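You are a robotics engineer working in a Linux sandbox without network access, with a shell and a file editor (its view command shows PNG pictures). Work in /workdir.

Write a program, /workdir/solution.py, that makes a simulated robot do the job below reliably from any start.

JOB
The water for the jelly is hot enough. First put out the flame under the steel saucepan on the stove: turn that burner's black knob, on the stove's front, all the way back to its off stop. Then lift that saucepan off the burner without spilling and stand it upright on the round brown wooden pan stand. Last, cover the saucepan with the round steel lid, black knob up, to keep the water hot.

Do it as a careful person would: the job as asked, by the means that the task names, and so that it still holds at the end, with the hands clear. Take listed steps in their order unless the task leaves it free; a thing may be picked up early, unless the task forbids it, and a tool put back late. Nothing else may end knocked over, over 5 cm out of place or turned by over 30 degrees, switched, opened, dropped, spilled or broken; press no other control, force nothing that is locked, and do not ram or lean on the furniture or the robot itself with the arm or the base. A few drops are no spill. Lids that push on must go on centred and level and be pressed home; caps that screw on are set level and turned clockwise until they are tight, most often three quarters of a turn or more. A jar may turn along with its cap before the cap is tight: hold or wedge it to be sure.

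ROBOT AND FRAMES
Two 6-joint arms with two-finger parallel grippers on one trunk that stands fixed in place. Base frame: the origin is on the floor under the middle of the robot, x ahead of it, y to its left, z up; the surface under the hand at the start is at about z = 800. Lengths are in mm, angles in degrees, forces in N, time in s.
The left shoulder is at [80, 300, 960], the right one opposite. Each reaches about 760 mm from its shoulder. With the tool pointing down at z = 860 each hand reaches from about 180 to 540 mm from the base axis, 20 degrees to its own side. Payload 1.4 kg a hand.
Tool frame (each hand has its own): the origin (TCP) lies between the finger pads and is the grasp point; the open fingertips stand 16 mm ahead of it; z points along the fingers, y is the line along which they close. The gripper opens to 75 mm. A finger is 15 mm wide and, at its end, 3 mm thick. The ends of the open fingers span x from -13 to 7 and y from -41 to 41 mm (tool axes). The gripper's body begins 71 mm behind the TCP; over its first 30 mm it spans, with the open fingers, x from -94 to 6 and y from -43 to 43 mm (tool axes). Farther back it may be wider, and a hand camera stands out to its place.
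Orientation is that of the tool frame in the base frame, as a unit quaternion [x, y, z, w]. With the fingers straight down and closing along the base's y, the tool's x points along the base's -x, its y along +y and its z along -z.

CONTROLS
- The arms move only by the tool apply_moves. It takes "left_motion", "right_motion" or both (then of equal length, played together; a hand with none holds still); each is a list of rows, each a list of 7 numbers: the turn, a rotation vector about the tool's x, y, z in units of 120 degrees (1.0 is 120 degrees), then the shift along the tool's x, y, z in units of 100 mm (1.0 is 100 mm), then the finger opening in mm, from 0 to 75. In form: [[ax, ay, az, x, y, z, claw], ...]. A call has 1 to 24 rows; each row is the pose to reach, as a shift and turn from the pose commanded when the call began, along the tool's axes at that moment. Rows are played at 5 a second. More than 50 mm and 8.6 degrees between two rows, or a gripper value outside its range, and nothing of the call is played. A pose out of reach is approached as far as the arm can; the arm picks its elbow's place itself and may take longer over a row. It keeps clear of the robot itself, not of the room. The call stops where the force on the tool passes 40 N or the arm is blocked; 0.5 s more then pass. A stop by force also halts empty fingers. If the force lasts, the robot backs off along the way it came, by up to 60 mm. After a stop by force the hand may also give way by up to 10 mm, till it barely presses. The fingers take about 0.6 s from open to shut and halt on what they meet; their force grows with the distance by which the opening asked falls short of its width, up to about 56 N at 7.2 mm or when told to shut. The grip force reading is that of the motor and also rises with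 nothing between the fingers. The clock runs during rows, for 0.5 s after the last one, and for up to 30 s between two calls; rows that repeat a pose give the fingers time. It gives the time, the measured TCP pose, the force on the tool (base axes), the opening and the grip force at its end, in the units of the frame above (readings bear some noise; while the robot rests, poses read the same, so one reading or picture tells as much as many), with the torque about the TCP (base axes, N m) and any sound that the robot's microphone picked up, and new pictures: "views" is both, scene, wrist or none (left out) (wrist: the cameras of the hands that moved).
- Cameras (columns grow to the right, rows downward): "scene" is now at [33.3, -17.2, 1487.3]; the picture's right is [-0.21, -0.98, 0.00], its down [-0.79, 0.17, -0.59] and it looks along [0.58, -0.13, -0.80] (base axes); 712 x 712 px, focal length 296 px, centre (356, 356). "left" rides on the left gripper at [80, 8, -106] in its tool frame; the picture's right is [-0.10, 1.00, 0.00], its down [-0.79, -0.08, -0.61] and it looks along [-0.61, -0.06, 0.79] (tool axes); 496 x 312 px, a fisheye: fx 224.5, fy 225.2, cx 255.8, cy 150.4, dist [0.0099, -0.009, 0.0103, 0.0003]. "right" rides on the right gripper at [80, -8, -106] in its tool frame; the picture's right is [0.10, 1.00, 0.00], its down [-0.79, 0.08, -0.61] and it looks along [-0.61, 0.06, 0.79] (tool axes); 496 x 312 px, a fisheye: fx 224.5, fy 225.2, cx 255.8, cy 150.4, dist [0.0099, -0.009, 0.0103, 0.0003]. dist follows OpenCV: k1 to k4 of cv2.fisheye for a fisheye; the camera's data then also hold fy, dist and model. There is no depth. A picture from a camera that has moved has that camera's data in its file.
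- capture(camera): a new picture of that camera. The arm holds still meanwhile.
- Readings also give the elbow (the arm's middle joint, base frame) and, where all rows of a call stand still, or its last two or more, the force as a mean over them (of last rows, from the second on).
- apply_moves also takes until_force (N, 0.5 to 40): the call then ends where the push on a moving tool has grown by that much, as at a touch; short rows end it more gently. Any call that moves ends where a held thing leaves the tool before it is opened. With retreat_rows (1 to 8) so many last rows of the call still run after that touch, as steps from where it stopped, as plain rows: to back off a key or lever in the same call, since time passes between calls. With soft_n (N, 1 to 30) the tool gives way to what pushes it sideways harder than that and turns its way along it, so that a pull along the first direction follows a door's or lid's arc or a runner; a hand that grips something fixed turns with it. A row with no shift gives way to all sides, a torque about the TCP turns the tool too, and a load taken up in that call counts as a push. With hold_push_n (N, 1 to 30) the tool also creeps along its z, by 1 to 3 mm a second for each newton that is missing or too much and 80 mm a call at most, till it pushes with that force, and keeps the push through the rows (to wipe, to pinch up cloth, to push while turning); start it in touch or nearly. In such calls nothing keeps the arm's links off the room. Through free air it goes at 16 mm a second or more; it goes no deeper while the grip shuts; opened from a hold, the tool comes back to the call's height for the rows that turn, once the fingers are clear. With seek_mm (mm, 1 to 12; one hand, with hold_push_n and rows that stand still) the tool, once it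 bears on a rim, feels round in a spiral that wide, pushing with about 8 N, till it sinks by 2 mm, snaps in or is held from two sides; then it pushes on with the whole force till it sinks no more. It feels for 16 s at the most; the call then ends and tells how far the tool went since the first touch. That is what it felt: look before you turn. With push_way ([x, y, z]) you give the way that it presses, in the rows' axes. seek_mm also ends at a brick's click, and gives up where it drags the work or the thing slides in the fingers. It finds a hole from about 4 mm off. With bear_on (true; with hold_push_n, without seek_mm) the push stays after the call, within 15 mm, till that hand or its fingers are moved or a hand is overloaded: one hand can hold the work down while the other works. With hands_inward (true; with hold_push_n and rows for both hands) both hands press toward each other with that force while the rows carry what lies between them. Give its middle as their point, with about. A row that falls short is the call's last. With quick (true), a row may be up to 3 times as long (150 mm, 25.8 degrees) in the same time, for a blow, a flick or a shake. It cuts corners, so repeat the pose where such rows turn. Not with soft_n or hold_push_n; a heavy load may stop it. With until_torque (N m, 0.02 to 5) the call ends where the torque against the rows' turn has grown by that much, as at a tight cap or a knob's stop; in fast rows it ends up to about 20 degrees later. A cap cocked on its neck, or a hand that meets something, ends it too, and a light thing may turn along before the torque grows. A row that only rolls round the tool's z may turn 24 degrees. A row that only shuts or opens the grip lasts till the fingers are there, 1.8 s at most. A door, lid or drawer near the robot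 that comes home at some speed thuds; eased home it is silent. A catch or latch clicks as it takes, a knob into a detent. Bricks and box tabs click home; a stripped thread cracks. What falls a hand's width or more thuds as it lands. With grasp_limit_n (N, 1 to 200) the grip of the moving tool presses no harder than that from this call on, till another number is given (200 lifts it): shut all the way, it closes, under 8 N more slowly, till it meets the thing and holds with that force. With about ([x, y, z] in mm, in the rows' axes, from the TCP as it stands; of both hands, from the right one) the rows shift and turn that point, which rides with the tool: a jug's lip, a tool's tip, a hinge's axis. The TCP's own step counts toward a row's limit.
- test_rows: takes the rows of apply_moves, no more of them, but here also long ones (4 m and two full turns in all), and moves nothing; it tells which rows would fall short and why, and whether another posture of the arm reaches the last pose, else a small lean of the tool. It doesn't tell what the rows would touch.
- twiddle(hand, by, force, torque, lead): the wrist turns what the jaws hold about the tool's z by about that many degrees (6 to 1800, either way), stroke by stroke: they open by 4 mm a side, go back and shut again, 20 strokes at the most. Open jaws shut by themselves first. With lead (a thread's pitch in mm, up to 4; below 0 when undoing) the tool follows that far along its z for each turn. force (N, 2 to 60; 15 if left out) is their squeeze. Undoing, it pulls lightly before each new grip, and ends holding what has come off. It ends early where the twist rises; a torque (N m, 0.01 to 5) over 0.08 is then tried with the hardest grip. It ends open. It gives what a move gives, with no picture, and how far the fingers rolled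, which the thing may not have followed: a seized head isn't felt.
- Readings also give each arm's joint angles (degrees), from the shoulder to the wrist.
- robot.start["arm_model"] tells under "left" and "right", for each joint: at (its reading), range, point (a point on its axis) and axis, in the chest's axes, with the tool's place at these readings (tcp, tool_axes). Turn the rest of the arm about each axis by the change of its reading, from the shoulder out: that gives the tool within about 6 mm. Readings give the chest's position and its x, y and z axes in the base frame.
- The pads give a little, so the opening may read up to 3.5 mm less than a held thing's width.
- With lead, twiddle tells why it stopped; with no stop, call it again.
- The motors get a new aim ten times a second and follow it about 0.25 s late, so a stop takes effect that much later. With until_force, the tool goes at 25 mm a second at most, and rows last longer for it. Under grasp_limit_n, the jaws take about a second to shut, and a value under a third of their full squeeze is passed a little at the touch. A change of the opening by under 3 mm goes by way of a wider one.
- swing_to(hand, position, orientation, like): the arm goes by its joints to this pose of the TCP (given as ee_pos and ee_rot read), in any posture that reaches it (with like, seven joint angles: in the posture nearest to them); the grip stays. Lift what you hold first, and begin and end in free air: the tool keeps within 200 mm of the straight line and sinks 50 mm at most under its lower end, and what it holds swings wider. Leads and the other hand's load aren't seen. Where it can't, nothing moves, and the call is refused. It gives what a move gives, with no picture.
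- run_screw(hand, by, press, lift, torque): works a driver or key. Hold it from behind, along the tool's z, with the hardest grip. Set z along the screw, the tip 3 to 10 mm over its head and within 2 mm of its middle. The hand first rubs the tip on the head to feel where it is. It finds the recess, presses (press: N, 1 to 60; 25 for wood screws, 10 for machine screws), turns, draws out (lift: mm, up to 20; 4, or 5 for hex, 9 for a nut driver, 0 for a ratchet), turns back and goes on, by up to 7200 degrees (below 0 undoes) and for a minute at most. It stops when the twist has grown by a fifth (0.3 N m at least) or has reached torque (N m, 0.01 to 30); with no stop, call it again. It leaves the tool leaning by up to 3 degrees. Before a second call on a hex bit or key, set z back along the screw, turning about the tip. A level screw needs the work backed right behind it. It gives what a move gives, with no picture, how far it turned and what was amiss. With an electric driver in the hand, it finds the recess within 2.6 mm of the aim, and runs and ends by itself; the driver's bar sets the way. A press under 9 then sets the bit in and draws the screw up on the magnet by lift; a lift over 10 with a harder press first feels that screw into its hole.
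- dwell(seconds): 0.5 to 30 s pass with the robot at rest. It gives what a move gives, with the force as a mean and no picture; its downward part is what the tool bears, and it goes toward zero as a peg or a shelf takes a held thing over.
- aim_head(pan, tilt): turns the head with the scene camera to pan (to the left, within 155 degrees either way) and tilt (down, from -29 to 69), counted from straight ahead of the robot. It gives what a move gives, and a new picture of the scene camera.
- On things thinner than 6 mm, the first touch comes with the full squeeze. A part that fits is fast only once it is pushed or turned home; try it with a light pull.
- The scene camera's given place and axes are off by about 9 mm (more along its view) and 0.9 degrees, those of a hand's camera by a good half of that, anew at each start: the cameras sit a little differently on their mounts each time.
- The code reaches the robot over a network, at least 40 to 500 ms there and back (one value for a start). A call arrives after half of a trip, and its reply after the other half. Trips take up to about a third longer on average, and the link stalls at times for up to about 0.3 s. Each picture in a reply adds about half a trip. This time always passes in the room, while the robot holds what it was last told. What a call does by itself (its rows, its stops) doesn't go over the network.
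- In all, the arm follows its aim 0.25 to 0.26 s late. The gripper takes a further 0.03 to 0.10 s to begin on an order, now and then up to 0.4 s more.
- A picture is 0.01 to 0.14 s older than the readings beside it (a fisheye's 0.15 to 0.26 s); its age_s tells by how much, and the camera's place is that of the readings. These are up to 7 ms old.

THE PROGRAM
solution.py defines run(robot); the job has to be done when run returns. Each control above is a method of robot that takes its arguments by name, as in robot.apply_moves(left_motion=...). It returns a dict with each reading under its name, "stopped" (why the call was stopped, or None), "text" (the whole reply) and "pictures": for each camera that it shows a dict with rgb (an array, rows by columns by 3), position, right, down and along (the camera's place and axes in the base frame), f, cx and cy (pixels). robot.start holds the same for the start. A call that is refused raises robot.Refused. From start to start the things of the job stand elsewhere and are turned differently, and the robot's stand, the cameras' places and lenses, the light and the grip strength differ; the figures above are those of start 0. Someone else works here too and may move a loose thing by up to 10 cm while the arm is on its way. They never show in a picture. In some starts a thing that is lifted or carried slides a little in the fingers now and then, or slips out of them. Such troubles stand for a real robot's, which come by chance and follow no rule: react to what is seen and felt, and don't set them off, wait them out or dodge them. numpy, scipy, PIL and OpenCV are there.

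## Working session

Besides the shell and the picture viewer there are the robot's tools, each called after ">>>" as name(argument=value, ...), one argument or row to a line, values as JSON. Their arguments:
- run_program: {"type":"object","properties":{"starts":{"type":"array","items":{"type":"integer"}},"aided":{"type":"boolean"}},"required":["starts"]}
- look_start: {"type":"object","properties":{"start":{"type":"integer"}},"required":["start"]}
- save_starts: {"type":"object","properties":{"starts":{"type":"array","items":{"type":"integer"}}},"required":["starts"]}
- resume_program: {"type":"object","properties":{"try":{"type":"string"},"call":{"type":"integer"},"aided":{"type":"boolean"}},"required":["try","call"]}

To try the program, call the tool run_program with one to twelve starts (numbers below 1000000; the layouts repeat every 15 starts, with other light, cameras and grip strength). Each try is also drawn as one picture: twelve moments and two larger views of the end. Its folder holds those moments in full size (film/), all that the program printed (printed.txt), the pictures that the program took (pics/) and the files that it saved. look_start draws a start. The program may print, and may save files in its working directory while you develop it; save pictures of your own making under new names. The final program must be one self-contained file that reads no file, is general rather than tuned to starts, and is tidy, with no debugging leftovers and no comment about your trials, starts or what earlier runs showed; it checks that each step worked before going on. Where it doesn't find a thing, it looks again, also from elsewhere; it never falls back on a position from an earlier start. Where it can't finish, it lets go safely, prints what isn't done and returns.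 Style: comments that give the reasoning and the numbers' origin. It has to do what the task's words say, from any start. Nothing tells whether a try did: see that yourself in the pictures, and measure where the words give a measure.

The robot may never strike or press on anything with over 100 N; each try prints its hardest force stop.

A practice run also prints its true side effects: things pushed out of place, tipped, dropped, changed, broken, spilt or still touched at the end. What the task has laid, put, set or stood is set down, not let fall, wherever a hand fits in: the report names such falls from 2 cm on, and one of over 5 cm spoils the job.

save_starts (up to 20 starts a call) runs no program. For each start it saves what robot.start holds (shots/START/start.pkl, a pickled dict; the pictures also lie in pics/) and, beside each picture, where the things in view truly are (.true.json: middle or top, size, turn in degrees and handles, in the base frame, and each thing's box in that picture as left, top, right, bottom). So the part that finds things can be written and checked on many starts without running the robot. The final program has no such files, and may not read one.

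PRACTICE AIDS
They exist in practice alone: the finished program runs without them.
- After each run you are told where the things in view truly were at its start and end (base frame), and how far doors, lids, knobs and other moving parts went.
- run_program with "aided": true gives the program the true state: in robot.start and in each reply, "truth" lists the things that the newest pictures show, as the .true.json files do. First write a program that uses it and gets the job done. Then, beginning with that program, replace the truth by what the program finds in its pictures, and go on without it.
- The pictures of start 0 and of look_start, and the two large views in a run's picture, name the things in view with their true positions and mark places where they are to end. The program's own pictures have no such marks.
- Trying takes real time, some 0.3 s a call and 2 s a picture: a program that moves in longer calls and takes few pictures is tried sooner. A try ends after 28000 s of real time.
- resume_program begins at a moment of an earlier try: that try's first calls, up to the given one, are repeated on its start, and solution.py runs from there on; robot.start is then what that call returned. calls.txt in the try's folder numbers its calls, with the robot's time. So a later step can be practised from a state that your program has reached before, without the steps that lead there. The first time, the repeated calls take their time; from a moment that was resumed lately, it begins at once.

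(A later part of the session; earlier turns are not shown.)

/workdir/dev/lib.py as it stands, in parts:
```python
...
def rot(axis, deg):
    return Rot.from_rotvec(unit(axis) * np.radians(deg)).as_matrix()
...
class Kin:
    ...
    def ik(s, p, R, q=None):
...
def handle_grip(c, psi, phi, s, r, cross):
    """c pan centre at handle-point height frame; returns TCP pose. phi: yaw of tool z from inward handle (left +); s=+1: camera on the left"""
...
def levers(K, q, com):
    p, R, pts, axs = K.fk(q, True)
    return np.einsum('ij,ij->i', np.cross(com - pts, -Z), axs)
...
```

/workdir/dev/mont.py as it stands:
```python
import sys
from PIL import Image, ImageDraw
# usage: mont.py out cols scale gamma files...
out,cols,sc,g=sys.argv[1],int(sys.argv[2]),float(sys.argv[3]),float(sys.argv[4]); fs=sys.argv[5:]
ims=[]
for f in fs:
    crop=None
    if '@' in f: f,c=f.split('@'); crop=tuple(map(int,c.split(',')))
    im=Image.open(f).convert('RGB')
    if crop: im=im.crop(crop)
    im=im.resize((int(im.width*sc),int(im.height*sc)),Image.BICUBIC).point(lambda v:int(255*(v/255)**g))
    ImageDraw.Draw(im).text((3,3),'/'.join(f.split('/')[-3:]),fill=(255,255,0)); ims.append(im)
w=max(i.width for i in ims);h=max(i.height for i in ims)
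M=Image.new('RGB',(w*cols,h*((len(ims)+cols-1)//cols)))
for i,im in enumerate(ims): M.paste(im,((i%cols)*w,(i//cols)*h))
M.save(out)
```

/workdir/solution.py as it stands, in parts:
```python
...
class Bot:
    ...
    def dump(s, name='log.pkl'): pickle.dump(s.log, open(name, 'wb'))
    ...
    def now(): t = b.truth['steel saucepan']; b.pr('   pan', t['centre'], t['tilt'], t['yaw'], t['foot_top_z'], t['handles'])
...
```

View /workdir/start0/pics/000_scene.png

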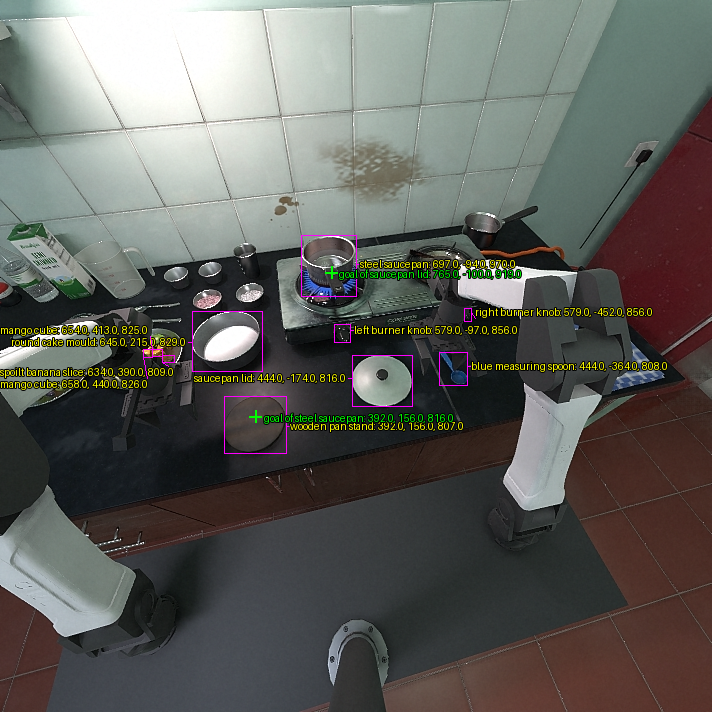

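```bash
cd /workdir; cat shots/0/pics/000_scene.true.json | head -c 5000; ls runs/009_start6 runs/009_start6/*/; cat runs/009_start6/dev.txt; python3 -c "
import pickle;s=pickle.load(open('shots/0/start.pkl','rb'));print(s.keys());print(s['arm_model'])"
```

```text
{"time_s": 0.0, "things": [{"name": "left burner knob", "centre": [579.0, -97.0, 856.0], "handles": [[563.0, -97.0, 856.0]], "moves": "turns", "axis": [-1.0, 0.0, 0.0], "pivot": [595.0, -97.0, 856.0], "now": 90.0, "shut_open": [0.0, 140.0], "box": [334, 324, 350, 342]}, {"name": "steel saucepan", "centre": [697.0, -94.0, 970.0], "size": [286.0, 147.0, 115.0], "yaw": 175.0, "tilt": 0, "foot_top_z": [912.0, 1027.0], "handles": [[616.0, -93.0, 1006.0]], "box": [301, 235, 356, 296]}, {"name": "wooden pan stand", "centre": [392.0, 156.0, 807.0], "size": [144.0, 144.0, 13.0], "yaw": 94.0, "tilt": 0, "foot_top_z": [800.0, 813.0], "box": [224, 396, 286, 453]}, {"name": "saucepan lid", "centre": [444.0, -174.0, 816.0], "size": [156.0, 156.0, 33.0], "yaw": -114.0, "tilt": 0, "foot_top_z": [800.0, 833.0], "handles": [[444.0, -174.0, 827.0]], "box": [352, 355, 412, 406]}, {"name": "blue measuring spoon", "centre": [444.0, -364.0, 808.0], "size": [133.0, 40.0, 17.0], "yaw": 7.0, "tilt": 0, "foot_top_z": [800.0, 817.0], "box": [439, 352, 467, 385]}, {"name": "right burner knob", "centre": [579.0, -452.0, 856.0], "handles": [[563.0, -452.0, 856.0]], "moves": "turns", "axis": [-1.0, 0.0, 0.0], "pivot": [595.0, -452.0, 856.0], "now": 0.0, "shut_open": [0.0, 140.0], "box": [464, 308, 471, 321]}, {"name": "banana slice", "centre": [596.0, 418.0, 818.0], "size": [30.0, 31.0, 10.0], "yaw": -41.0, "tilt": 2, "foot_top_z": [813.0, 824.0]}, {"name": "banana slice", "centre": [592.0, 463.0, 818.0], "size": [27.0, 28.0, 11.0], "yaw":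 -84.0, "tilt": 2, "foot_top_z": [812.0, 824.0]}, {"name": "banana slice", "centre": [593.0, 461.0, 809.0], "size": [28.0, 29.0, 9.0], "yaw": -76.0, "tilt": 0, "foot_top_z": [804.0, 813.0]}, {"name": "spoilt banana slice", "centre": [634.0, 390.0, 809.0], "size": [30.0, 29.0, 11.0], "yaw": 96.0, "tilt": 0, "foot_top_z": [804.0, 815.0], "box": [162, 355, 174, 362]}, {"name": "round cake mould", "centre": [645.0, 215.0, 829.0], "size": [176.0, 176.0, 58.0], "yaw": -90.0, "tilt": 0, "foot_top_z": [800.0, 858.0], "box": [192, 311, 262, 371]}, {"name": "banana slice", "centre": [627.0, 443.0, 816.0], "size": [30.0, 28.0, 9.0], "yaw": -34.0, "tilt": 2, "foot_top_z": [811.0, 821.0]}, {"name": "banana slice", "centre": [623.0, 445.0, 808.0], "size": [31.0, 33.0, 8.0], "yaw": -27.0, "tilt": 0, "foot_top_z": [804.0, 812.0]}, {"name": "mango cube", "centre": [654.0, 413.0, 825.0], "size": [20.0, 22.0, 13.0], "yaw": -153.0, "tilt": 6, "foot_top_z": [818.0, 833.0], "box": [152, 349, 162, 356]}, {"name": "banana slice", "centre": [602.0, 497.0, 818.0], "size": [27.0, 29.0, 9.0], "yaw": 30.0, "tilt": 2, "foot_top_z": [813.0, 823.0]}, {"name": "mango cube", "centre": [658.0, 440.0, 826.0], "size": [26.0, 22.0, 18.0], "yaw": 87.0, "tilt": 6, "foot_top_z": [816.0, 836.0], "box": [143, 349, 152, 357]}]}runs/009_start6:
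calls.txt
dev.txt
film
film.png
log.pkl
pics
printed.txt
solution.py

runs/009_start6/film/:
00_0s.png
01_6s.png
02_6s.png
03_11s.png
04_11s.png
05_17s.png
06_17s.png
07_23s.png
08_23s.png
09_25s.png
10_25s.png
11_25s.png

runs/009_start6/pics/:
000_left.json
000_left.png
000_right.json
000_right.png
000_scene.json
000_scene.png
009_right.json
009_right.png
009_scene.json
009_scene.png
010_scene.json
010_scene.png
011_scene.json
011_scene.png
012_scene.json
012_scene.png
up t=1.7 p=[ 399.8 -298.  1017.9] err [-0.2  2.  -2.1] [0.1 0.5 0.4] F=[4.9, 0.3, 3.7] M=[0.02, 0.08, -0.07] gap=74.9 g=0.1 dq=[-0.2 -0.3 -0.1 -0.1  0.2 -0. ] 
swing t=3.0 p=[ 330.9  420.1 1001.5] err [0.9 0.1 1.5] [-0.  -0.1  0.1] F=[5.1, 0.5, 4.5] M=[-0.04, 0.08, 0.07] gap=74.9 g=0.1 dq=[-0.1 -0.1  0.4 -0.2 -0.  -0.1] 
pre t=4.4 p=[ 503.1 -199.2 1037. ] err [0.4 0.4 4.9] [ 0.5 -0.6  0.4] F=[0.8, -0.2, 3.1] M=[0.02, 0.09, -0.01] gap=74.9 g=0.0 dq=[ 0.1  0.6  0.1  0.1  0.6 -0. ] 
grip t=5.8 p=[ 502.6 -200.  1034.8] F=[-1.3, -1.8, 0.9] M=[0.02, -0.02, 0.02] gap=60.0 g=0.1 dq=[ 0.   0.3  0.1  0.1  0.1 -0. ] 
pre t=7.0 p=[ 538.5 -201.7 1022.6] err [-3.1 -0.3 -0.5] [ 0.   0.4 -0.4] F=[-5.0, -2.3, 0.2] M=[0.0, 0.07, -0.06] gap=60.0 g=0.0 dq=[-0.3  0.6 -0.3 -0.7 -0.6 -0.4] 
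settle t=7.9 p=[ 542.9 -201.4 1024.2] err [1.3 0.  1.1] [ 0.1 -0.4  0.2] F=[-2.7, 0.1, 0.6] M=[-0.01, 0.06, -0.07] gap=60.0 g=0.1 dq=[-0.2  0.4 -0.2 -0.3 -0.3 -0.3] 
in t=9.2 p=[ 608.  -204.9 1009.4] err [-1.8 -0.3  2.1] [ 0.3 -0.5  0.1] F=[-5.8, -1.2, 0.1] M=[0.12, -0.03, 0.01] gap=60.0 g=0.0 dq=[-0.1  0.8 -1.   0.7 -0.2 -0.4] 
grip t=10.8 p=[ 608.1 -204.4 1005.1] F=[-3.9, -1.4, -0.5] M=[0.24, 0.18, 0.02] gap=13.7 g=50.9 dq=[-0.1  0.6 -1.   0.2  0.1 -0.8] 
   pan [698.0, -192.0, 971.0] 4 178.0 [904.0, 1038.0] [[617.0, -192.0, 1005.0]]
lift 24 [345, 345, 345, 345, 345, 345, 345, 345, 343, 339, 330, 318, 302, 281, 255, 227, 196, 164, 133, 104, 77, 56, 41, 36] [ 55.9  19.1  91.5  42.7 165.2 -27. ]
lift t=16.9 p=[ 402.8  -90.8 1070.2] err [ 0.5 -0.2 -4.9] [1.  2.  1.3] F=[-1.8, -11.2, -10.1] M=[0.49, 1.14, 0.03] gap=14.8 g=50.8 dq=[ 0.3 -1.2 -2.9 -0.1 13.9  0.2] 
  tau [-3.43, 2.61, 4.35, 1.52, -1.64, 0.32] [-0.3 -1.   1.  -0.8 -2.8 -1. ] [   0.   373.6  287.3   36.9 -279.8   32.6]
   pan [485.0, -114.0, 1027.0] 6 155.0 [954.0, 1099.0] [[413.0, -84.0, 1069.0]]
swing 24 [56, 77, 100, 124, 149, 177, 206, 238, 271, 305, 336, 362, 379, 385, 380, 366, 346, 323, 299, 275, 253, 232, 212, 195] [  26.9   14.3  103.2    7.9   23.2 -118. ]
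swing t=22.6 p=[ 430.1   37.1 1061.2] err [ -0.3  -6.  -13.9] [-2.3  6.1 -3.5] F=[-8.6, -2.2, -11.2] M=[-1.22, -0.38, -0.15] gap=14.8 g=51.0 dq=[ 0.  -2.1 -4.8 -6.6 -8.  -1.9] 
  tau [1.93, 4.52, 6.07, 2.78, 0.6, 0.32] [-0.  -1.   2.1 -0.5  2.5  1.9] [  0.  505.2 440.1 195.  163.6  32.7]
   pan [406.0, 128.0, 1008.0] 7 -85.0 [932.0, 1084.0] [[420.0, 53.0, 1053.0]]
static 3 [210, 225, 240] [  29.4    7.7  113.3   -4.2   30.5 -113. ]
static t=24.8 p=[413.7  14.8 979.1] err [ -1.1 -26.  -96. ] [-14.4  15.2  -7.6] F=[-1.3, -3.3, -5.5] M=[-0.22, -0.35, 0.19] gap=14.4 g=51.1 dq=[-0.1 -0.   0.  -0.   0.   0. ] stopped in row 3 (right hand): the arm was blocked; the commanded pose
  tau [-0.57, 2.18, 2.6, 1.06, 0.66, -0.11] [-0.2  3.8  1.7 14.4  8.9  0.6] [  0.  516.8 481.6 240.7 117.2  32.6]
   pan [398.0, 95.0, 910.0] 21 -94.0 [797.0, 1022.0] [[405.0, 30.0, 969.0]]
dict_keys(['stopped', 'text', 't', 'left_ee_pos', 'left_ee_rot', 'left_wrist_force', 'left_moment', 'left_finger_gap', 'left_gripper_force', 'left_joint angles', 'left_elbow', 'right_ee_pos', 'right_ee_rot', 'right_wrist_force', 'right_moment', 'right_finger_gap', 'right_gripper_force', 'right_joint angles', 'right_elbow', 'chest position', 'chest axes', 'head pan, tilt', 'pictures', 'arm_model'])
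{'left': {'at': [-0.04, 26.5, 0.0, 92.81, 61.17, 90.35, -0.25], 'range': [[-148.0, 173.0], [-88.0, 118.0], [0.0, 0.0], [2.0, 175.0], [-88.0, 88.0], [2.0, 178.0], [-118.0, 118.0]], 'point': [[60.0, 300.0, -40.9], [80.0, 300.0, 0.0], [80.0, 300.0, 0.0], [197.8, 300.1, 236.3], [440.8, 300.2, 168.6], [479.7, 300.3, 94.3], [439.9, 300.5, 59.3]], 'axis': [[0.0, 0.0, -1.0], [-0.0007, 1.0, 0.0], [0.0, 0.0, 0.0], [-0.0007, 1.0, 0.0], [-0.0007, 1.0, 0.0], [1.0, 0.0007, -0.0085], [0.0085, -0.0061, 0.9999]], 'slides': [False, False, False, False, False, False, False], 'tcp': [394.8, 301.4, -71.3], 'tool_axes': [[-1.0, 0.0036, 0.0085], [0.0037, 1.0, 0.0061], [-0.0085, 0.0061, -0.9999]]}, 'right': {'at': [0.01, 26.83, 0.0, 93.28, 59.9, 90.3, -0.26], 'range': [[-148.0, 173.0], [-88.0, 118.0], [0.0, 0.0], [2.0, 175.0], [-88.0, 88.0], [2.0, 178.0], [-118.0, 118.0]], 'point': [[60.0, -300.0, -40.9], [80.0, -300.0, 0.0], [80.0, -300.0, 0.0], [199.1, -299.9, 235.6], [441.2, -299.9, 164.6], [480.7, -299.9, 90.6], [441.2, -300.1, 55.3]], 'axis': [[0.0, 0.0, 1.0], [-0.0002, 1.0, 0.0], [0.0, 0.0, 0.0], [-0.0002, 1.0, 0.0], [-0.0002, 1.0, 0.0], [-1.0, -0.0002, 0.0001], [-0.0001, -0.0052, -1.0]], 'slides': [False, False, False, False, False, False, False], 'tcp': [397.2, -301.0, -75.7], 'tool_axes': [[-1.0, -0.0047, 0.0001], [-0.0047, 1.0, -0.0052], [-0.0001, -0.0052, -1.0]]}}
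```

```bash
cd /workdir; python3 - <<'E'
import pickle
L=pickle.load(open('runs/009_start6/log.pkl','rb'))
print(L[-1][1]['text'])
print(L[-2][1]['text'])
print({k:v for k,v in L[-2][1]['pictures']['scene'].items() if k!='rgb'})
E
ls runs/003_start0/pics runs/004_start6/pics | grep png | tr '\n' ' '; cat dev/e3.py
```

```text
t: 24.8
left_ee_pos: [330.0, 420.0, 1000.2]
left_ee_rot: [-0.172, 0.97, 0.031, 0.169]
left_wrist_force: [0.3, 0.4, 0.9]
left_moment: [0.01, 0.02, -0.02]
left_finger_gap: 74.9
left_gripper_force: 0.1
left_joint angles: [-24.1, -3.5, 0.0, 103.3, 60.5, 88.7, -3.8]
left_elbow: [63.0, 300.9, 1223.0]
right_ee_pos: [413.7, 14.8, 979.1]
right_ee_rot: [0.845, -0.128, -0.075, -0.513]
right_wrist_force: [-1.3, -3.3, -5.5]
right_moment: [-0.22, -0.35, 0.19]
right_finger_gap: 14.4
right_gripper_force: 51.1
right_joint angles: [29.2, 11.5, 0.0, 115.0, 10.2, 39.4, -112.4]
right_elbow: [124.0, -264.9, 1219.1]
right joints allow a turn about the tool's z of: [230.0, 0.0]
chest position: [0.1, 0.0, 959.9]
chest axes: [[1.0, 0.0, -0.0002], [0.0, 1.0, 0.0], [0.0002, 0.0, 1.0]]
head pan, tilt: [-0.1, 54.7]
stops so far: 1
stopped in row 3 (right hand): the arm was blocked; the commanded pose is now the measured one
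t: 22.6
left_ee_pos: [329.9, 420.1, 1000.2]
left_ee_rot: [-0.173, 0.97, 0.03, 0.17]
left_wrist_force: [1.9, 0.2, 0.4]
left_moment: [0.01, 0.02, 0.03]
left_finger_gap: 74.9
left_gripper_force: 0.0
left_joint angles: [-24.2, -3.6, 0.0, 103.3, 60.5, 88.7, -3.8]
left_elbow: [63.0, 300.9, 1223.0]
right_ee_pos: [430.1, 37.1, 1061.2]
right_ee_rot: [0.792, -0.009, -0.068, -0.606]
right_wrist_force: [-8.6, -2.2, -11.2]
right_moment: [-1.22, -0.38, -0.15]
right_finger_gap: 14.8
right_gripper_force: 51.0
right_joint angles: [26.9, 13.3, 0.0, 105.3, 7.4, 25.7, -116.1]
right_elbow: [131.8, -262.9, 1217.1]
right joints allow a turn about the tool's z of: [240.0, 0.0]
chest position: [0.0, 0.0, 959.9]
chest axes: [[1.0, 0.0, -0.0001], [0.0, 1.0, -0.0001], [0.0001, 0.0001, 1.0]]
head pan, tilt: [-0.1, 54.7]
{'position': array([ 3.3900e+01, -1.0000e-01,  1.4856e+03]), 'right': array([-1.5e-03, -1.0e+00,  1.0e-04]), 'down': array([-0.816 ,  0.0012, -0.5781]), 'along': array([ 0.5781, -0.0009, -0.816 ]), 'f': 358.2, 'cx': 356.0, 'cy': 356.0, 'age_s': 0.027}
000_left.png 000_right.png 000_scene.png 007_right.png 012_right.png 018_right.png 022_right.png 026_right.png 026_scene.png 033_right.png 033_scene.png 034_right.png 035_right.png 036_right.png 037_right.png 039_right.png 039_scene.png 040_right.png 040_scene.png 000_left.png 000_right.png 000_scene.png 002_right.png 002_scene.png 005_right.png 012_right.png 015_left.png 015_scene.png 016_right.png 016_scene.png 017_left.png 018_right.png 018_scene.png 019_right.png 019_scene.png 020_right.png 020_scene.png 021_right.png 021_scene.png 022_left.png 025_scene.png 026_right.png 026_scene.png 027_right.png 027_scene.png 028_scene.png 029_scene.png 030_scene.png 031_scene.png 032_scene.png 033_scene.png 034_right.png 034_scene.png 035_right.png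 035_scene.png 
def run(robot):
    b = Bot(robot)
    T = b.truth
    hd = np.array(T['steel saucepan']['handles'][0])
    mode = 'B' if hd[1] < -150 else 'A'
    h = 'right'
    def now(): t = b.truth['steel saucepan']; print('   pan', t['centre'], t['tilt'], t['yaw'], t['foot_top_z'], t['handles'])
    b.move(h, [400, -300, 1020], tool(60), tag='up')
    R = tool(15, -3, 90 if mode == 'B' else 0)
    p = hd - 18 * R[:, 2] + (8 if mode == 'B' else 4) * R[:, 0]
    b.move(h, p - 110 * R[:, 2], R, tag='pre', views='both', gap=60); now()
    b.move(h, p - 70 * R[:, 2], R, tag='pre'); settle(b, h, p - 70 * R[:, 2], R); b.shot(h)
    b.move(h, p, R, tag='in', until_force=15); settle(b, h, p, R, until_force=15); b.shot(h)
    b.move('left', [420, 250, 1000], tool(70), tag='lup')
    b.move('left', hd + [0, 190, 20], tool(30, -70), tag='l1', views='both')
    b.grip(h, 0, views='both'); now(); b.shot('left')
    for dz in (10, 20, 35, 60):
        b.move(h, p + [0, 0, dz], R, tag=f'up{dz}', views='both'); now()
    b.shot('left')
    b.take(robot.dwell(seconds=5)); b.say(h, 'dwell'); print(b.last[h + '_mean force']); b.shot('scene'); now()
    b.move(h, p + [-80, -30, 60], R, tag='mv', views='both'); now()
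    b.move(h, p + [0, 0, 60], R, tag='mv', views='both'); now()
    for dz in (30, 20, 10, 5, 0, -5):
        b.move(h, p + [0, 0, dz], R, tag=f'dn{dz}', views='scene'); now()
    b.grip(h, 60, views='both'); now()
    b.move(h, p - 90 * R[:, 2], R, tag='out', views='both'); now()
    b.dump()
```

```bash
cd /workdir; python3 dev/mont.py dev/img/a.png 3 1.1 0.7 runs/003_start0/pics/0{07,12,18,22,26,33}_right.png runs/004_start6/pics/0{02,05,12}_right.png
```

```text
(no output)
```

View /workdir/dev/img/a.png

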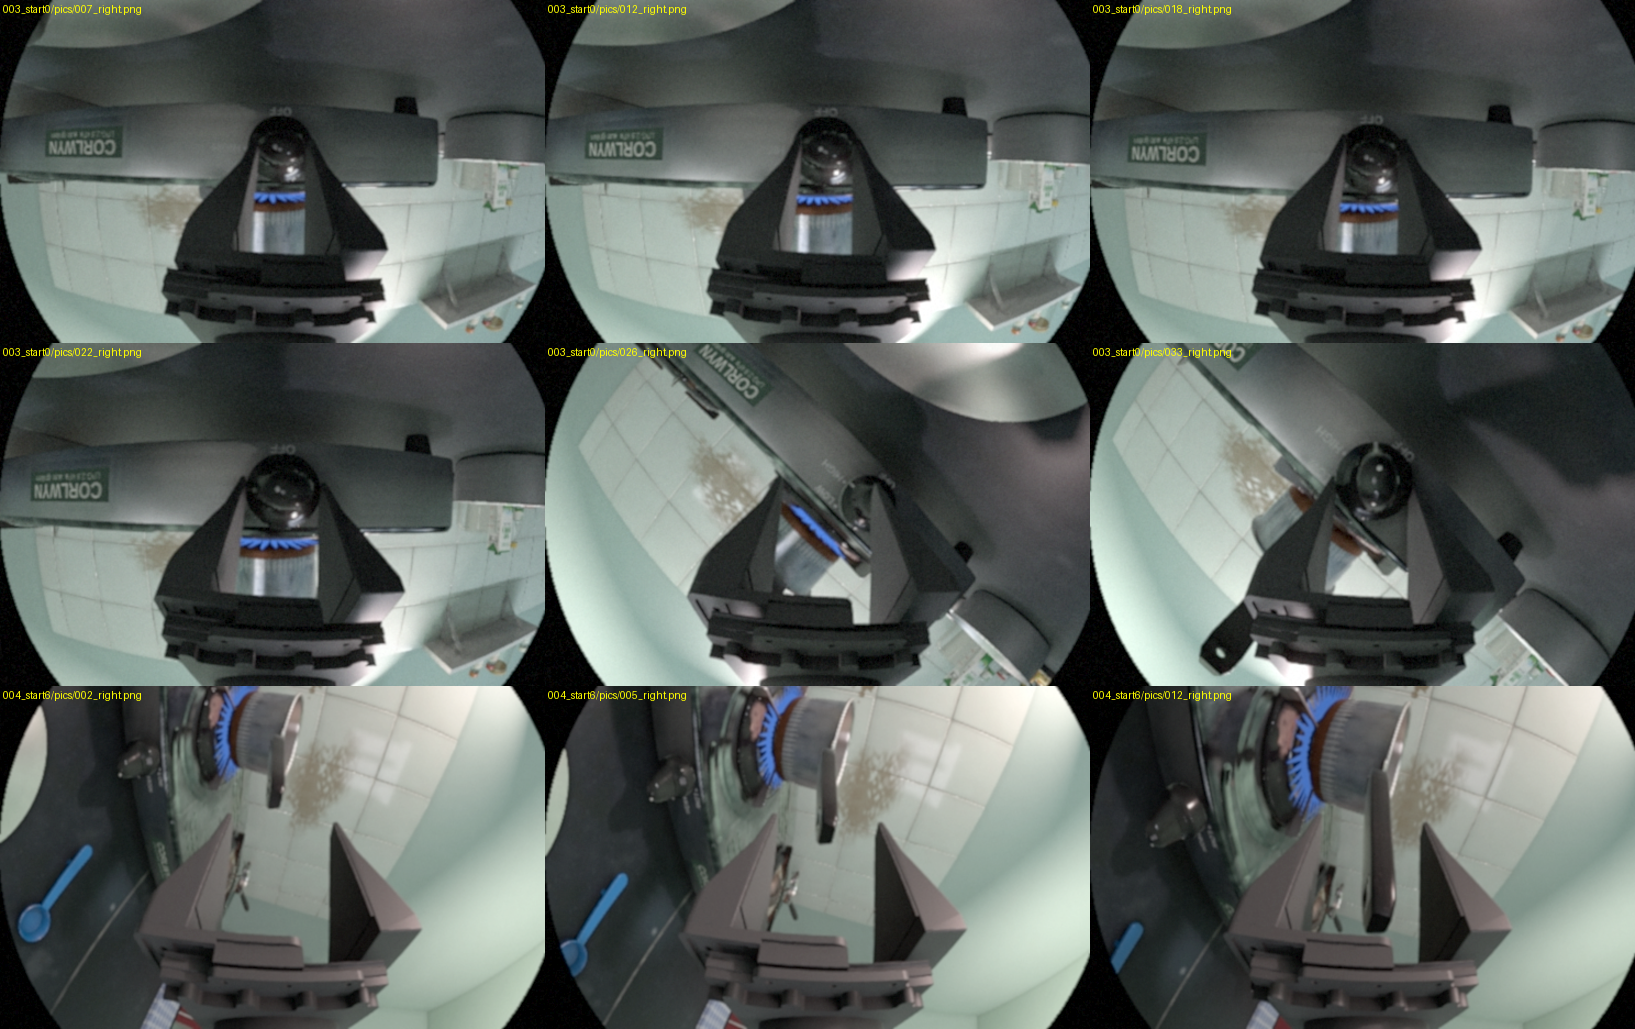

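```bash
cd /workdir/dev; cat > t7.py <<'E'
from lib import *
for n in range(15):
    st=pickle.load(open(f'../shots/{n}/start.pkl','rb')); K=Kin(st,'right'); KL=Kin(st,'left')
    T={t['name']:t for f in ('scene','left','right') for t in json.load(open(f'../shots/{n}/pics/000_{f}.true.json'))['things']}
    pan=T['steel saucepan']; hd=np.array(pan['handles'][0]); c=hd[:2]+[150,-7]
    S=T['wooden pan stand']['centre']; Ld=T['saucepan lid']['centre']
    p,R=handle_grip(c,177.3,0,1,160,(-8,0))
    q,e=K.ik(p,R,[20,30,90,-20,110,90])
    if e>1: q,e=K.ik(p,R,[20,30,90,-20,110,-90])
    C=np.array([c[0]-8,c[1],950]); com=R.T@(C-p)
    print(n,'pan',c,pan['yaw'],'stand',S[:2],'lid',Ld[:2],'q',q.round(),round(e),levers(K,q,C)[3:].round())
    for z in (1000,851):
        best=None; qq=q
        for yaw in range(0,140,3):
            R1=rot(Z,yaw)@R; C1=np.array([S[0],S[1],z]); p1=C1-R1@com
            q1,e=K.ik(p1,R1,qq)
            if e>1: continue
            qq=q1; l=levers(K,q1,C1)
            if q1[4]>90: continue
            s=max(abs(l[3:]))
            if best is None or s<best[0]: best=(s,yaw,q1.round(),l[3:].round(),p1.round())
        print('     ',z,*best[1:])
E
python3 t7.py
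```

```text
0 pan [ 766. -100.] 175.0 stand [392.0, 156.0] lid [444.0, -174.0] q [ 25.  26. 109. -31. 117.  97.] 0 [366. -29. -35.]
      1000 90 [ 22.  13. 111.  -5.  28.  64.] [162. 146. -35.] [ 376.    5. 1058.]
      851 90 [ 22.  32. 124. -37.  28.  64.] [162. 146. -35.] [376.   5. 909.]
1 pan [766.   0.] 175.0 stand [348.0, -16.0] lid [430.0, -186.0] q [ 36.  36.  93. -22. 128. 100.] 0 [338. -48. -35.]
      1000 66 [ -4. -35. 149.   8.  26.  62.] [152. 155. -35.] [ 272. -148. 1058.]
      851 66 [ -4.   3. 172. -54.  26.  62.] [152. 155. -35.] [ 272. -148.  909.]
2 pan [ 816. -150.] 175.0 stand [405.0, 237.0] lid [400.0, -111.0] q [ 17.  32. 101. -29. 109.  95.] 0 [380. -17. -35.]
      1000 99 [29. 33. 82.  6. 26. 62.] [151. 156. -35.] [ 413.   85. 1058.]
      851 99 [ 29.  47.  95. -21.  26.  62.] [151. 156. -35.] [413.  85. 909.]
3 pan [766.  50.] 175.0 stand [418.0, 345.0] lid [464.0, 108.0] q [ 41.  42.  82. -16. 132. 102.] 0 [323. -57. -35.]
      1000 102 [38. 57. 40. 18. 31. 67.] [184. 129. -35.] [ 434.  194. 1058.]
      851 105 [37. 70. 50. -1. 28. 64.] [163. 145. -35.] [442. 195. 909.]
4 pan [766.   0.] 175.0 stand [406.0, -8.0] lid [400.0, -284.0] q [ 36.  36.  93. -22. 128. 100.] 0 [338. -48. -35.]
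      1000 69 [ -2. -15. 137.  -0.  25.  60.] [145. 162. -35.] [ 337. -144. 1058.]
      851 69 [ -2.  14. 155. -47.  25.  60.] [145. 162. -35.] [ 337. -144.  909.]
5 pan [716.  50.] 175.0 stand [424.0, 79.0] lid [346.0, -119.0] q [ 45.  35.  94. -20. 136. 104.] 0 [309. -67. -35.]
      1000 81 [ 11.   5. 120.  -4.  26.  62.] [151. 156. -35.] [ 385.  -68. 1058.]
      851 81 [ 11.  27. 134. -39.  26.  62.] [151. 156. -35.] [385. -68. 909.]
6 pan [ 766. -200.] 175.0 stand [368.0, 200.0] lid [427.0, -129.0] q [ 12.  20. 118. -35. 104.  93.] 0 [385. -10. -35.]
      1000 96 [ 28.  18. 103.  -3.  27.  63.] [161. 147. -35.] [ 368.   48. 1058.]
      851 96 [ 28.  36. 116. -33.  27.  63.] [161. 147. -35.] [368.  48. 909.]
7 pan [766.   0.] 175.0 stand [409.0, 231.0] lid [422.0, -4.0] q [ 36.  36.  93. -22. 128. 100.] 0 [338. -48. -35.]
      1000 99 [28. 33. 81.  7. 25. 61.] [146. 161. -35.] [ 417.   79. 1058.]
      851 99 [ 28.  47.  95. -20.  25.  61.] [146. 161. -35.] [417.  79. 909.]
8 pan [766.   0.] 175.0 stand [360.0, 78.0] lid [426.0, -167.0] q [ 36.  36.  93. -22. 128. 100.] 0 [338. -48. -35.]
      1000 81 [ 13.  -9. 134.  -6.  28.  64.] [164. 144. -35.] [ 321.  -69. 1058.]
      851 81 [ 13.  19. 149. -49.  28.  64.] [164. 144. -35.] [321. -69. 909.]
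9 pan [766.   0.] 175.0 stand [456.0, 198.0] lid [405.0, 12.0] q [ 36.  36.  93. -22. 128. 100.] 0 [338. -48. -35.]
      1000 93 [23. 32. 83.  6. 26. 62.] [152. 155. -35.] [ 448.   46. 1058.]
      851 93 [ 23.  46.  96. -22.  26.  62.] [152. 155. -35.] [448.  46. 909.]
10 pan [766.   0.] 175.0 stand [349.0, 198.0] lid [470.0, -107.0] q [ 36.  36.  93. -22. 128. 100.] 0 [338. -48. -35.]
      1000 99 [ 28.  18. 103.   1.  25.  60.] [145. 162. -35.] [ 357.   46. 1058.]
      851 99 [ 28.  36. 116. -30.  25.  60.] [145. 162. -35.] [357.  46. 909.]
11 pan [766.  50.] 175.0 stand [392.0, 219.0] lid [374.0, -78.0] q [ 41.  42.  82. -16. 132. 102.] 0 [323. -57. -35.]
      1000 99 [28. 28. 88.  6. 25. 60.] [144. 163. -35.] [ 400.   67. 1058.]
      851 99 [ 28.  43. 102. -23.  25.  60.] [144. 163. -35.] [400.  67. 909.]
12 pan [766.   0.] 175.0 stand [383.0, 130.0] lid [467.0, -176.0] q [ 36.  36.  93. -22. 128. 100.] 0 [338. -48. -35.]
      1000 90 [ 18.   9. 114.  -1.  25.  60.] [142. 164. -35.] [ 367.  -21. 1058.]
      851 90 [ 18.  30. 128. -35.  25.  60.] [142. 164. -35.] [367. -21. 909.]
13 pan [ 816. -250.] 175.0 stand [444.0, 198.0] lid [401.0, -92.0] q [  4.  28. 106. -32.  96.  91.] 0 [388.  -0. -35.]
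      1000 93 [24. 29. 87.  3. 27. 62.] [156. 152. -35.] [ 436.   46. 1058.]
      851 93 [ 24.  44. 100. -24.  27.  62.] [156. 152. -35.] [436.  46. 909.]
14 pan [766.   0.] 175.0 stand [441.0, 97.0] lid [400.0, -281.0] q [ 36.  36.  93. -22. 128. 100.] 0 [338. -48. -35.]
      1000 81 [ 13.   9. 116.  -6.  28.  64.] [164. 144. -35.] [ 402.  -50. 1058.]
      851 81 [ 13.  30. 129. -40.  28.  64.] [164. 144. -35.] [402. -50. 909.]
```

```bash
cd /workdir/dev; cat > core.py <<'E'
import cv2
import numpy as np
from scipy.optimize import least_squares
from scipy.spatial.transform import Rotation

X, Y, Z = np.eye(3)


class Failed(Exception):
    """A step cannot be finished; the text says why."""


# ---------------------------------------------------------------- geometry

def unit(v):
    return np.asarray(v, float) / np.linalg.norm(v, axis=-1, keepdims=True)


def turn(vector):
    """The rotation matrix of a rotation vector in degrees."""
    return cv2.Rodrigues(np.radians(np.asarray(vector, float)))[0]


def turn_vector(matrix):
    return np.degrees(Rotation.from_matrix(matrix).as_rotvec())


def pointing(pitch, yaw=0.0):
    """Tool axes with the fingers `pitch` below level, `yaw` to the left, closing sideways."""
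    return turn(Z * yaw) @ turn(Y * (pitch - 90)) @ np.diag([-1.0, 1.0, -1.0])


def bearing(v):
    return np.degrees(np.arctan2(v[1], v[0]))


def apart(a, b):
    """Distance seen from above."""
    return float(np.hypot(a[0] - b[0], a[1] - b[1]))


def at_height(point, z):
    return np.array([point[0], point[1], z], float)


def ease(count, ramp):
    """`count` fractions up to 1 at an even pace, gathering and losing speed over `ramp` steps."""
    step = np.arange(count) + 0.5
    pace = np.minimum(1, np.minimum(step, count - step) / ramp)
    return np.cumsum(pace) / pace.sum()


# ---------------------------------------------------------------- the robot

class Rig:
    """The robot with its latest readings."""

    def __init__(self, robot):
        self.robot = robot
        self.readings = dict(robot.start)
        self.left, self.right = Arm(self, "left"), Arm(self, "right")

    def call(self, control, **arguments):
        reply = getattr(self.robot, control)(**arguments)
        self.readings.update(reply)
        return reply

    def picture(self, camera):
        return self.call("capture", camera=camera)["pictures"][camera]


class Arm:
    """One arm. A pose is a pair: the TCP's place and the matrix of the tool's axes."""

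    JOINTS = [0, 1, 3, 4, 5, 6]  # the third of the seven listed joints is fixed

    def __init__(self, rig, side):
        self.rig, self.side = rig, side
        model = rig.readings["arm_model"][side]
        chest, axes = np.array(rig.readings["chest position"]), np.array(rig.readings["chest axes"])
        self.home = np.array(model["at"])[self.JOINTS]
        self.low, self.high = np.array(model["range"])[self.JOINTS].T
        self.points = chest + np.array(model["point"])[self.JOINTS] @ axes
        self.axes = unit(np.array(model["axis"])[self.JOINTS] @ axes)
        self.home_pose = (chest + model["tcp"] @ axes,
                          Rotation.from_matrix((model["tool_axes"] @ axes).T).as_matrix())
        self.aim = self.pose  # the commanded pose, from which rows are counted
        self.opening = 75

    @property
    def pose(self):
        readings = self.rig.readings
        return (np.array(readings[self.side + "_ee_pos"]),
                Rotation.from_quat(readings[self.side + "_ee_rot"]).as_matrix())

    @property
    def joints(self):
        return np.array(self.rig.readings[self.side + "_joint angles"])[self.JOINTS]

    @property
    def gap(self):
        return self.rig.readings[self.side + "_finger_gap"]

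    def forward(self, joints):
        """The pose at these joint angles, and a point on and the direction of each joint's axis."""
        shift, rotation, points, axes = np.zeros(3), np.eye(3), [], []
        for point, axis, angle in zip(self.points, self.axes, joints - self.home):
            points.append(rotation @ point + shift)
            axes.append(rotation @ axis)
            rotation = rotation @ turn(axis * angle)
            shift = points[-1] - rotation @ point
        place, tool = self.home_pose
        return (rotation @ place + shift, rotation @ tool), np.array(points), np.array(axes)

    def solve(self, pose, joints=None):
        """Joint angles for a pose by damped least squares, or None if it is out of reach."""
        joints = self.home if joints is None else joints
        for _ in range(40):
            (place, tool), points, axes = self.forward(joints)
            # A radian counts like 200 mm, about the length of the hand.
            error = np.r_[pose[0] - place, 200 * np.radians(turn_vector(pose[1] @ tool.T))]
            if np.linalg.norm(error) < 0.2:
                return joints
            jacobian = np.c_[np.cross(axes, place - points), 200 * axes]
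            step = np.degrees(np.linalg.solve(jacobian @ jacobian.T + 100 * np.eye(6), jacobian @ error))
            joints = np.clip(joints + step * min(1, 25 / abs(step).max()), self.low, self.high)
        return None

    def room(self, *poses):
        """The degrees that the tightest joint has left at these poses; below 0 if one is out of reach."""
        least, joints = np.inf, None
        for pose in poses:
            joints = self.solve(pose, joints)
            if joints is None:
                return -1.0
            least = min(least, (joints - self.low).min(), (self.high - joints).min())
        return least

    def play(self, aims, step=25, **options):
        """Command these poses in turn, in rows of at most `step` mm. Returns why it stopped, or None."""
        poses = [self.aim]
        for place, tool in aims:
            start, start_tool = poses[-1]
            spin = turn_vector(tool @ start_tool.T)
            # The robot allows 50 mm and 8.6 degrees a row.
            count = int(max(np.linalg.norm(place - start) / step, np.linalg.norm(spin) / min(8.5, step / 4))) + 1
            poses += [(start + (place - start) * k / count, turn(spin * k / count) @ start_tool)
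                      for k in range(1, count + 1)]
        for first in range(1, len(poses), 24):
            origin, axes = self.aim
            batch = poses[first:first + 24]
            rows = [np.r_[turn_vector(axes.T @ tool) / 120, (place - origin) @ axes / 100, self.opening].tolist()
                    for place, tool in batch]
            stopped = self.rig.call("apply_moves", **{self.side + "_motion": rows}, **options)["stopped"]
            self.aim = self.pose if stopped else batch[-1]
            if stopped:
                return stopped
        return None

    def aim_for(self, pose):
        """The command that should give this pose if the arm goes on trailing as it does now."""
        place, tool = self.pose
        return self.aim[0] + pose[0] - place, pose[1] @ tool.T @ self.aim[1]

    def move(self, pose, corrections=0, **options):
        """Go straight to a pose, then work off what the joints' friction left of the way."""
        stopped = self.play([pose], **options)
        for _ in range(corrections):
            if stopped or np.linalg.norm(self.pose[0] - pose[0]) < 1.5:
                break
            stopped = self.play([self.aim_for(pose)], **options)
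        return stopped

    def swing(self, pose):
        """A long way through free air."""
        reply = self.rig.call("swing_to", hand=self.side, position=pose[0].tolist(),
                              orientation=Rotation.from_matrix(pose[1]).as_quat().tolist())
        self.aim = self.pose if reply["stopped"] else pose
        if reply["stopped"]:
            raise Failed(f"the {self.side} arm met something on its way")

    def grip(self, opening, force=200):
        self.opening = opening
        self.play([self.aim] * 3, grasp_limit_n=force)
        return self.gap

    def park(self):
        """Out to its own side, 200 mm above the counter, where it hides nothing from the head."""
        side = np.sign(self.points[0][1])
        self.swing((np.array([270, 510 * side, 1000]), pointing(65, 45 * side)))

    def picture(self):
        return self.rig.picture(self.side)
E
cat > rec.py <<'E'


# ---- dev recorder
import pickle, sys, traceback
np.set_printoptions(precision=1, suppress=True, linewidth=200)
LOG = []; TRUTH = {}; DEV = []
def note(*a):
    if not DEV: DEV.append(open('dev.txt', 'w'))
    print(*a, file=DEV[0], flush=True)
class Rec:
    def __init__(s, robot):
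        s.r = robot; s.start = robot.start; s.Refused = robot.Refused
        s.keep('start', {}, robot.start, '')
    def keep(s, name, kw, rep, who):
        for t in rep.get('truth') or []: TRUTH[t['name']] = t
        LOG.append(dict(name=name, kw=kw, rep=rep, who=who))
        h = kw.get('hand') or ('left' if 'left_motion' in kw else 'right' if 'right_motion' in kw else None)
        line = f"{len(LOG)-1:3d} t={rep.get('t')} {who} {name}"
        if h:
            line += f" {h[0]}{len(kw.get(h+'_motion', []))} p={rep[h+'_ee_pos']} gap={rep[h+'_finger_gap']} F={rep[h+'_wrist_force']}"
        if name == 'capture': line += ' ' + kw['camera']
        if rep.get('stopped'): line += ' STOP ' + rep['stopped'][:110]
        for k in rep:
            if 'sound' in k or 'hear' in k: line += f' {k}={rep[k]}'
        note(line)
    def __getattr__(s, name):
        def f(**kw):
            rep = getattr(s.r, name)(**kw)
            st = [fr.name for fr in traceback.extract_stack()[:-1]]
            st = [n for n in st[st.index('run') + 1:] if n not in ('run', 'call', 'play', 'picture', '<lambda>')]
            s.keep(name, kw, rep, '>'.join(st))
            return rep
        return f
_run = run
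def run(robot):
    try: _run(Rec(robot))
    finally: pickle.dump(LOG, open('log.pkl', 'wb'))
E
cat > a1.py <<'E'


WEIGHT = 8.4
STIFF = np.radians([80, 80, 80, 10, 10, 10])
def levers(arm, joints, centre):
    _, points, axes = arm.forward(joints)
    return np.einsum('ij,ij->i', np.cross(centre - points, -Z), axes)
def bearing_up(arm, pose, com, joints, share):
    joints = arm.solve(pose, joints)
    torque = WEIGHT * share * levers(arm, joints, pose[0] + pose[1] @ com) / 1000
    torque[3:] -= np.clip(torque[3:] * .3, -.4, .4)
    return arm.forward(joints - torque / STIFF)[0], joints
def tp(name='steel saucepan'):
    t = TRUTH[name]; note('      ', name, {k: t[k] for k in ('centre', 'tilt', 'yaw', 'foot_top_z', 'handles', 'now') if k in t})

def knob(rig):
    K = np.array(TRUTH['left burner knob']['centre'])
    def at(back, roll, up=5):
        R = turn(X * roll); return K + R @ [-back, 0, up], R @ pointing(40)
    arm = max((rig.left, rig.right), key=lambda a: a.room(at(90, 0, 30), at(20, -45), at(20, 0), at(20, 50)))
    note('knob arm', arm.side, [a.room(at(90, 0, 30), at(20, -45), at(20, 0), at(20, 50)) for a in (rig.left, rig.right)])
    arm.swing(at(150, 0, 110))
    arm.move(at(90, 0, 25)); arm.picture()
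    arm.move(at(60, -45, 10), 2); arm.picture()
    arm.move(at(40, -45), 1); arm.picture()
    arm.move(at(22, -45), 1); arm.picture()
    gap = arm.grip(0, 12); arm.picture(); tp('left burner knob')
    arm.play([at(22, r) for r in range(-40, 16 if gap < 40 else 51, 5)]); arm.picture(); tp('left burner knob')
    arm.grip(75)
    arm.move(at(60, 0, 10)); arm.picture(); tp('left burner knob')
    arm.move(at(150, 0, 110))
    if arm is rig.left: arm.park()

def pan(rig):
    arm = rig.right
    hd = np.array(TRUTH['steel saucepan']['handles'][0]); c = hd[:2] + [150, -7]
    R = pointing(13, -2.7) @ turn(Z * 90)
    if R[1, 0] < 0: R = R @ turn(Z * 180)
    p = hd - 10 * R[:, 2] + 8 * R[:, 0]
    arm.swing((p - 140 * R[:, 2], R)); arm.opening = 70; arm.picture()
    arm.move((p - 85 * R[:, 2], R), 2); arm.picture()
    arm.move((p - 40 * R[:, 2], R), 1); arm.picture()
    arm.move((p, R), 2); arm.picture()
    arm.grip(0); arm.picture(); tp()
    p, R = arm.pose
    C = np.array([c[0] - 8, c[1], 950]); com = R.T @ (C - p)
    S = np.array(TRUTH['wooden pan stand']['centre'])
    def pose(C, yaw): R1 = turn(Z * yaw) @ R; return C - R1 @ com, R1
    best = []
    q = arm.joints
    for yaw in range(30, 125, 3):
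        q1 = arm.solve(pose(at_height(S, 851), yaw), q)
        if q1 is None: continue
        q = q1
        room = min((q - arm.low).min(), (arm.high - q).min())
        best.append((abs(levers(arm, q, at_height(S, 851))[3:]).max() + 8 * max(0, 10 - room), yaw))
    cost, yaw = min(best); note('yaw', yaw, cost)
    def carry(states, tag):
        q = arm.joints; aims = []
        for C1, y, share in states:
            aim, q = bearing_up(arm, pose(C1, y), com, q, share); aims.append(aim)
        stop = arm.play(aims, step=49.9, views='scene')
        note(tag, 'err', arm.pose[0] - pose(C1, y)[0], turn_vector(arm.pose[1] @ pose(C1, y)[1].T), 'com', arm.pose[0] + arm.pose[1] @ com, 'lag', arm.solve(arm.aim, arm.joints) - arm.joints); tp()
        arm.picture()
        return stop
    C1 = C + [0, 0, 60]; C2 = at_height(S, C1[2])
    st = [(C, 0, f) for f in (.34, .67, 1)] + [(C + (C1 - C) * s, 0, 1) for s in (.3, .65, .9)] + [(C1 + (C2 - C1) * s, yaw * s, 1) for s in ease(18, 3)]
    if carry(st, 'lift'): return
    C3 = at_height(S, 851 + 60)
    if carry([(C2 + (C3 - C2) * s, yaw, 1) for s in ease(10, 3)], 'low'): return
    C4 = at_height(S, 851)
    if carry([(C3 + (C4 - C3) * s, yaw, 1) for s in ease(10, 3)] + [(C4, yaw, f) for f in np.linspace(.9, 0, 10)], 'down'): return
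    arm.grip(70); arm.picture(); tp()
    p, R = arm.pose
    arm.move((p - 90 * R[:, 2], R)); arm.picture()
    arm.move((p - 90 * R[:, 2] + 80 * Z, R))
    arm.park(); rig.picture('scene'); tp(); tp('wooden pan stand')

def lid(rig):
    L = at_height(TRUTH['saucepan lid']['centre'], 828)
    t = TRUTH['steel saucepan']; h = np.array(t['handles'][0]); P = at_height(h + 150 * unit(at_height(np.array(t['centre']) - h, 0)), 828 + 93)
    note('pan axis', P)
    def at(arm, point, pitch, up=0): return point + up * Z, pointing(pitch, bearing(point - arm.points[0]))
    options = [(min(a.room(at(a, L, p), at(a, L, p, 150), at(a, P, p, 60), at(a, P, p)), 12) + p / 100, p, a) for a in (rig.left, rig.right) for p in range(45, 81, 5)]
    _, pitch, arm = max(options, key=lambda o: o[0]); note('lid', arm.side, pitch, _)
    arm.opening = 60
    arm.swing(at(arm, L, pitch, 120)); arm.picture(); tp('saucepan lid')
    arm.move(at(arm, L, pitch, 45), 2); arm.picture()
    arm.move(at(arm, L, pitch), 2); arm.picture()
    arm.grip(0, 30); arm.picture(); tp('saucepan lid')
    arm.move(at(arm, L, pitch, 150)); arm.picture(); rig.picture('scene'); tp('saucepan lid')
    other = rig.left if arm is rig.right else rig.right
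    other.picture()
    arm.move(at(arm, P + 130 * unit(at_height(L - P, 0)), pitch, 55)); arm.picture(); rig.picture('scene')
    arm.move(at(arm, P, pitch, 35), 2); arm.picture(); rig.picture('scene'); tp('saucepan lid')
    for up in (15, 5, 0, -5, -10):
        arm.move(at(arm, P, pitch, up), step=10); arm.picture(); tp('saucepan lid')
    arm.grip(60); arm.picture(); tp('saucepan lid')
    arm.move(at(arm, P, pitch, 70)); arm.picture()
    arm.park(); rig.picture('scene'); tp('saucepan lid'); tp()

def run(robot):
    rig = Rig(robot)
    rig.left.park(); rig.right.park()
    rig.call('aim_head', pan=0, tilt=52)
    knob(rig); pan(rig); lid(rig)
E
cat core.py a1.py rec.py > ../solution.py
```

```text
(no output)
```

>>> run_program(
  starts=[0],
  aided=true,
)

```text
start 0: the program ran to its end; ended at 113 s after 90 calls; force stops 0; side effects: none; picture: runs/010_start0/film.png
truly, at the start (base frame, mm): left burner knob middle [579.0, -97.0, 856.0], turned to 90.0 degrees (shut 0.0, open 140.0); steel saucepan middle [697.0, -94.0, 970.0], turned 175.0 degrees; wooden pan stand middle [392.0, 156.0, 807.0], turned 94.0 degrees; saucepan lid middle [444.0, -174.0, 816.0], turned -114.0 degrees; blue measuring spoon middle [444.0, -364.0, 808.0], turned 7.0 degrees; right burner knob middle [579.0, -452.0, 856.0], turned to 0.0 degrees (shut 0.0, open 140.0); banana slice middle [596.0, 418.0, 818.0], turned -41.0 degrees; banana slice middle [592.0, 463.0, 818.0], turned -84.0 degrees; banana slice middle [593.0, 461.0, 809.0], turned -76.0 degrees; spoilt banana slice middle [634.0, 390.0, 809.0], turned 96.0 degrees; round cake mould middle [645.0, 215.0, 829.0], turned -90.0 degrees; banana slice middle [627.0, 443.0, 816.0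], turned -34.0 degrees; banana slice middle [623.0, 445.0, 808.0], turned -27.0 degrees; mango cube middle [654.0, 413.0, 825.0], turned -153.0 degrees; banana slice middle [602.0, 497.0, 818.0], turned 30.0 degrees; mango cube middle [658.0, 440.0, 826.0], turned 87.0 degrees
truly, at the end (base frame, mm): left burner knob middle [579.0, -97.0, 856.0], turned to 30.0 degrees (shut 0.0, open 140.0); steel saucepan middle [388.0, 91.0, 871.0], turned -99.0 degrees; wooden pan stand middle [392.0, 156.0, 806.0], turned 94.0 degrees; saucepan lid middle [395.0, 161.0, 907.0], turned -79.0 degrees; blue measuring spoon middle [444.0, -364.0, 808.0], turned 7.0 degrees; right burner knob middle [579.0, -452.0, 856.0], turned to 0.0 degrees (shut 0.0, open 140.0); tea towel middle [448.0, -788.0, 803.0], its own corners [[281.0, -674.0, 801.0], [283.0, -679.0, 803.0], [290.0, -678.0, 804.0], [294.0, -678.0, 806.0]], 26% lying open; banana slice middle [592.0, 463.0, 818.0], turned -84.0 degrees; banana slice middle [602.0, 497.0, 818.0], turned 30.0 degrees; banana slice middle [593.0, 461.0, 809.0], turned -76.0 degrees; banana slice middle [602.0, 497.0, 809.0], turned 21.0 degrees; banana slice middle [596.0, 418.0, 818.0], turned -41.0 degrees; banana slice middle [596.0, 419.0, 809.0], turned -35.0 degrees; black grape middle [587.0, 670.0, 812.0], turned -111.0 degrees; green grape middle [599.0, 648.0, 812.0], turned 82.0 degrees; green grape middle [582.0, 693.0, 812.0], turned -24.0 degrees
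truly, parts that move: left burner knob turns from 0 (shut) to 140 (open) degrees: 90 at the start, 30 to 90 on the way, 30 at the end; right burner knob turns from 0 (shut) to 140 (open) degrees: 0 at the start, 0 to 0 on the way, 0 at the end
```

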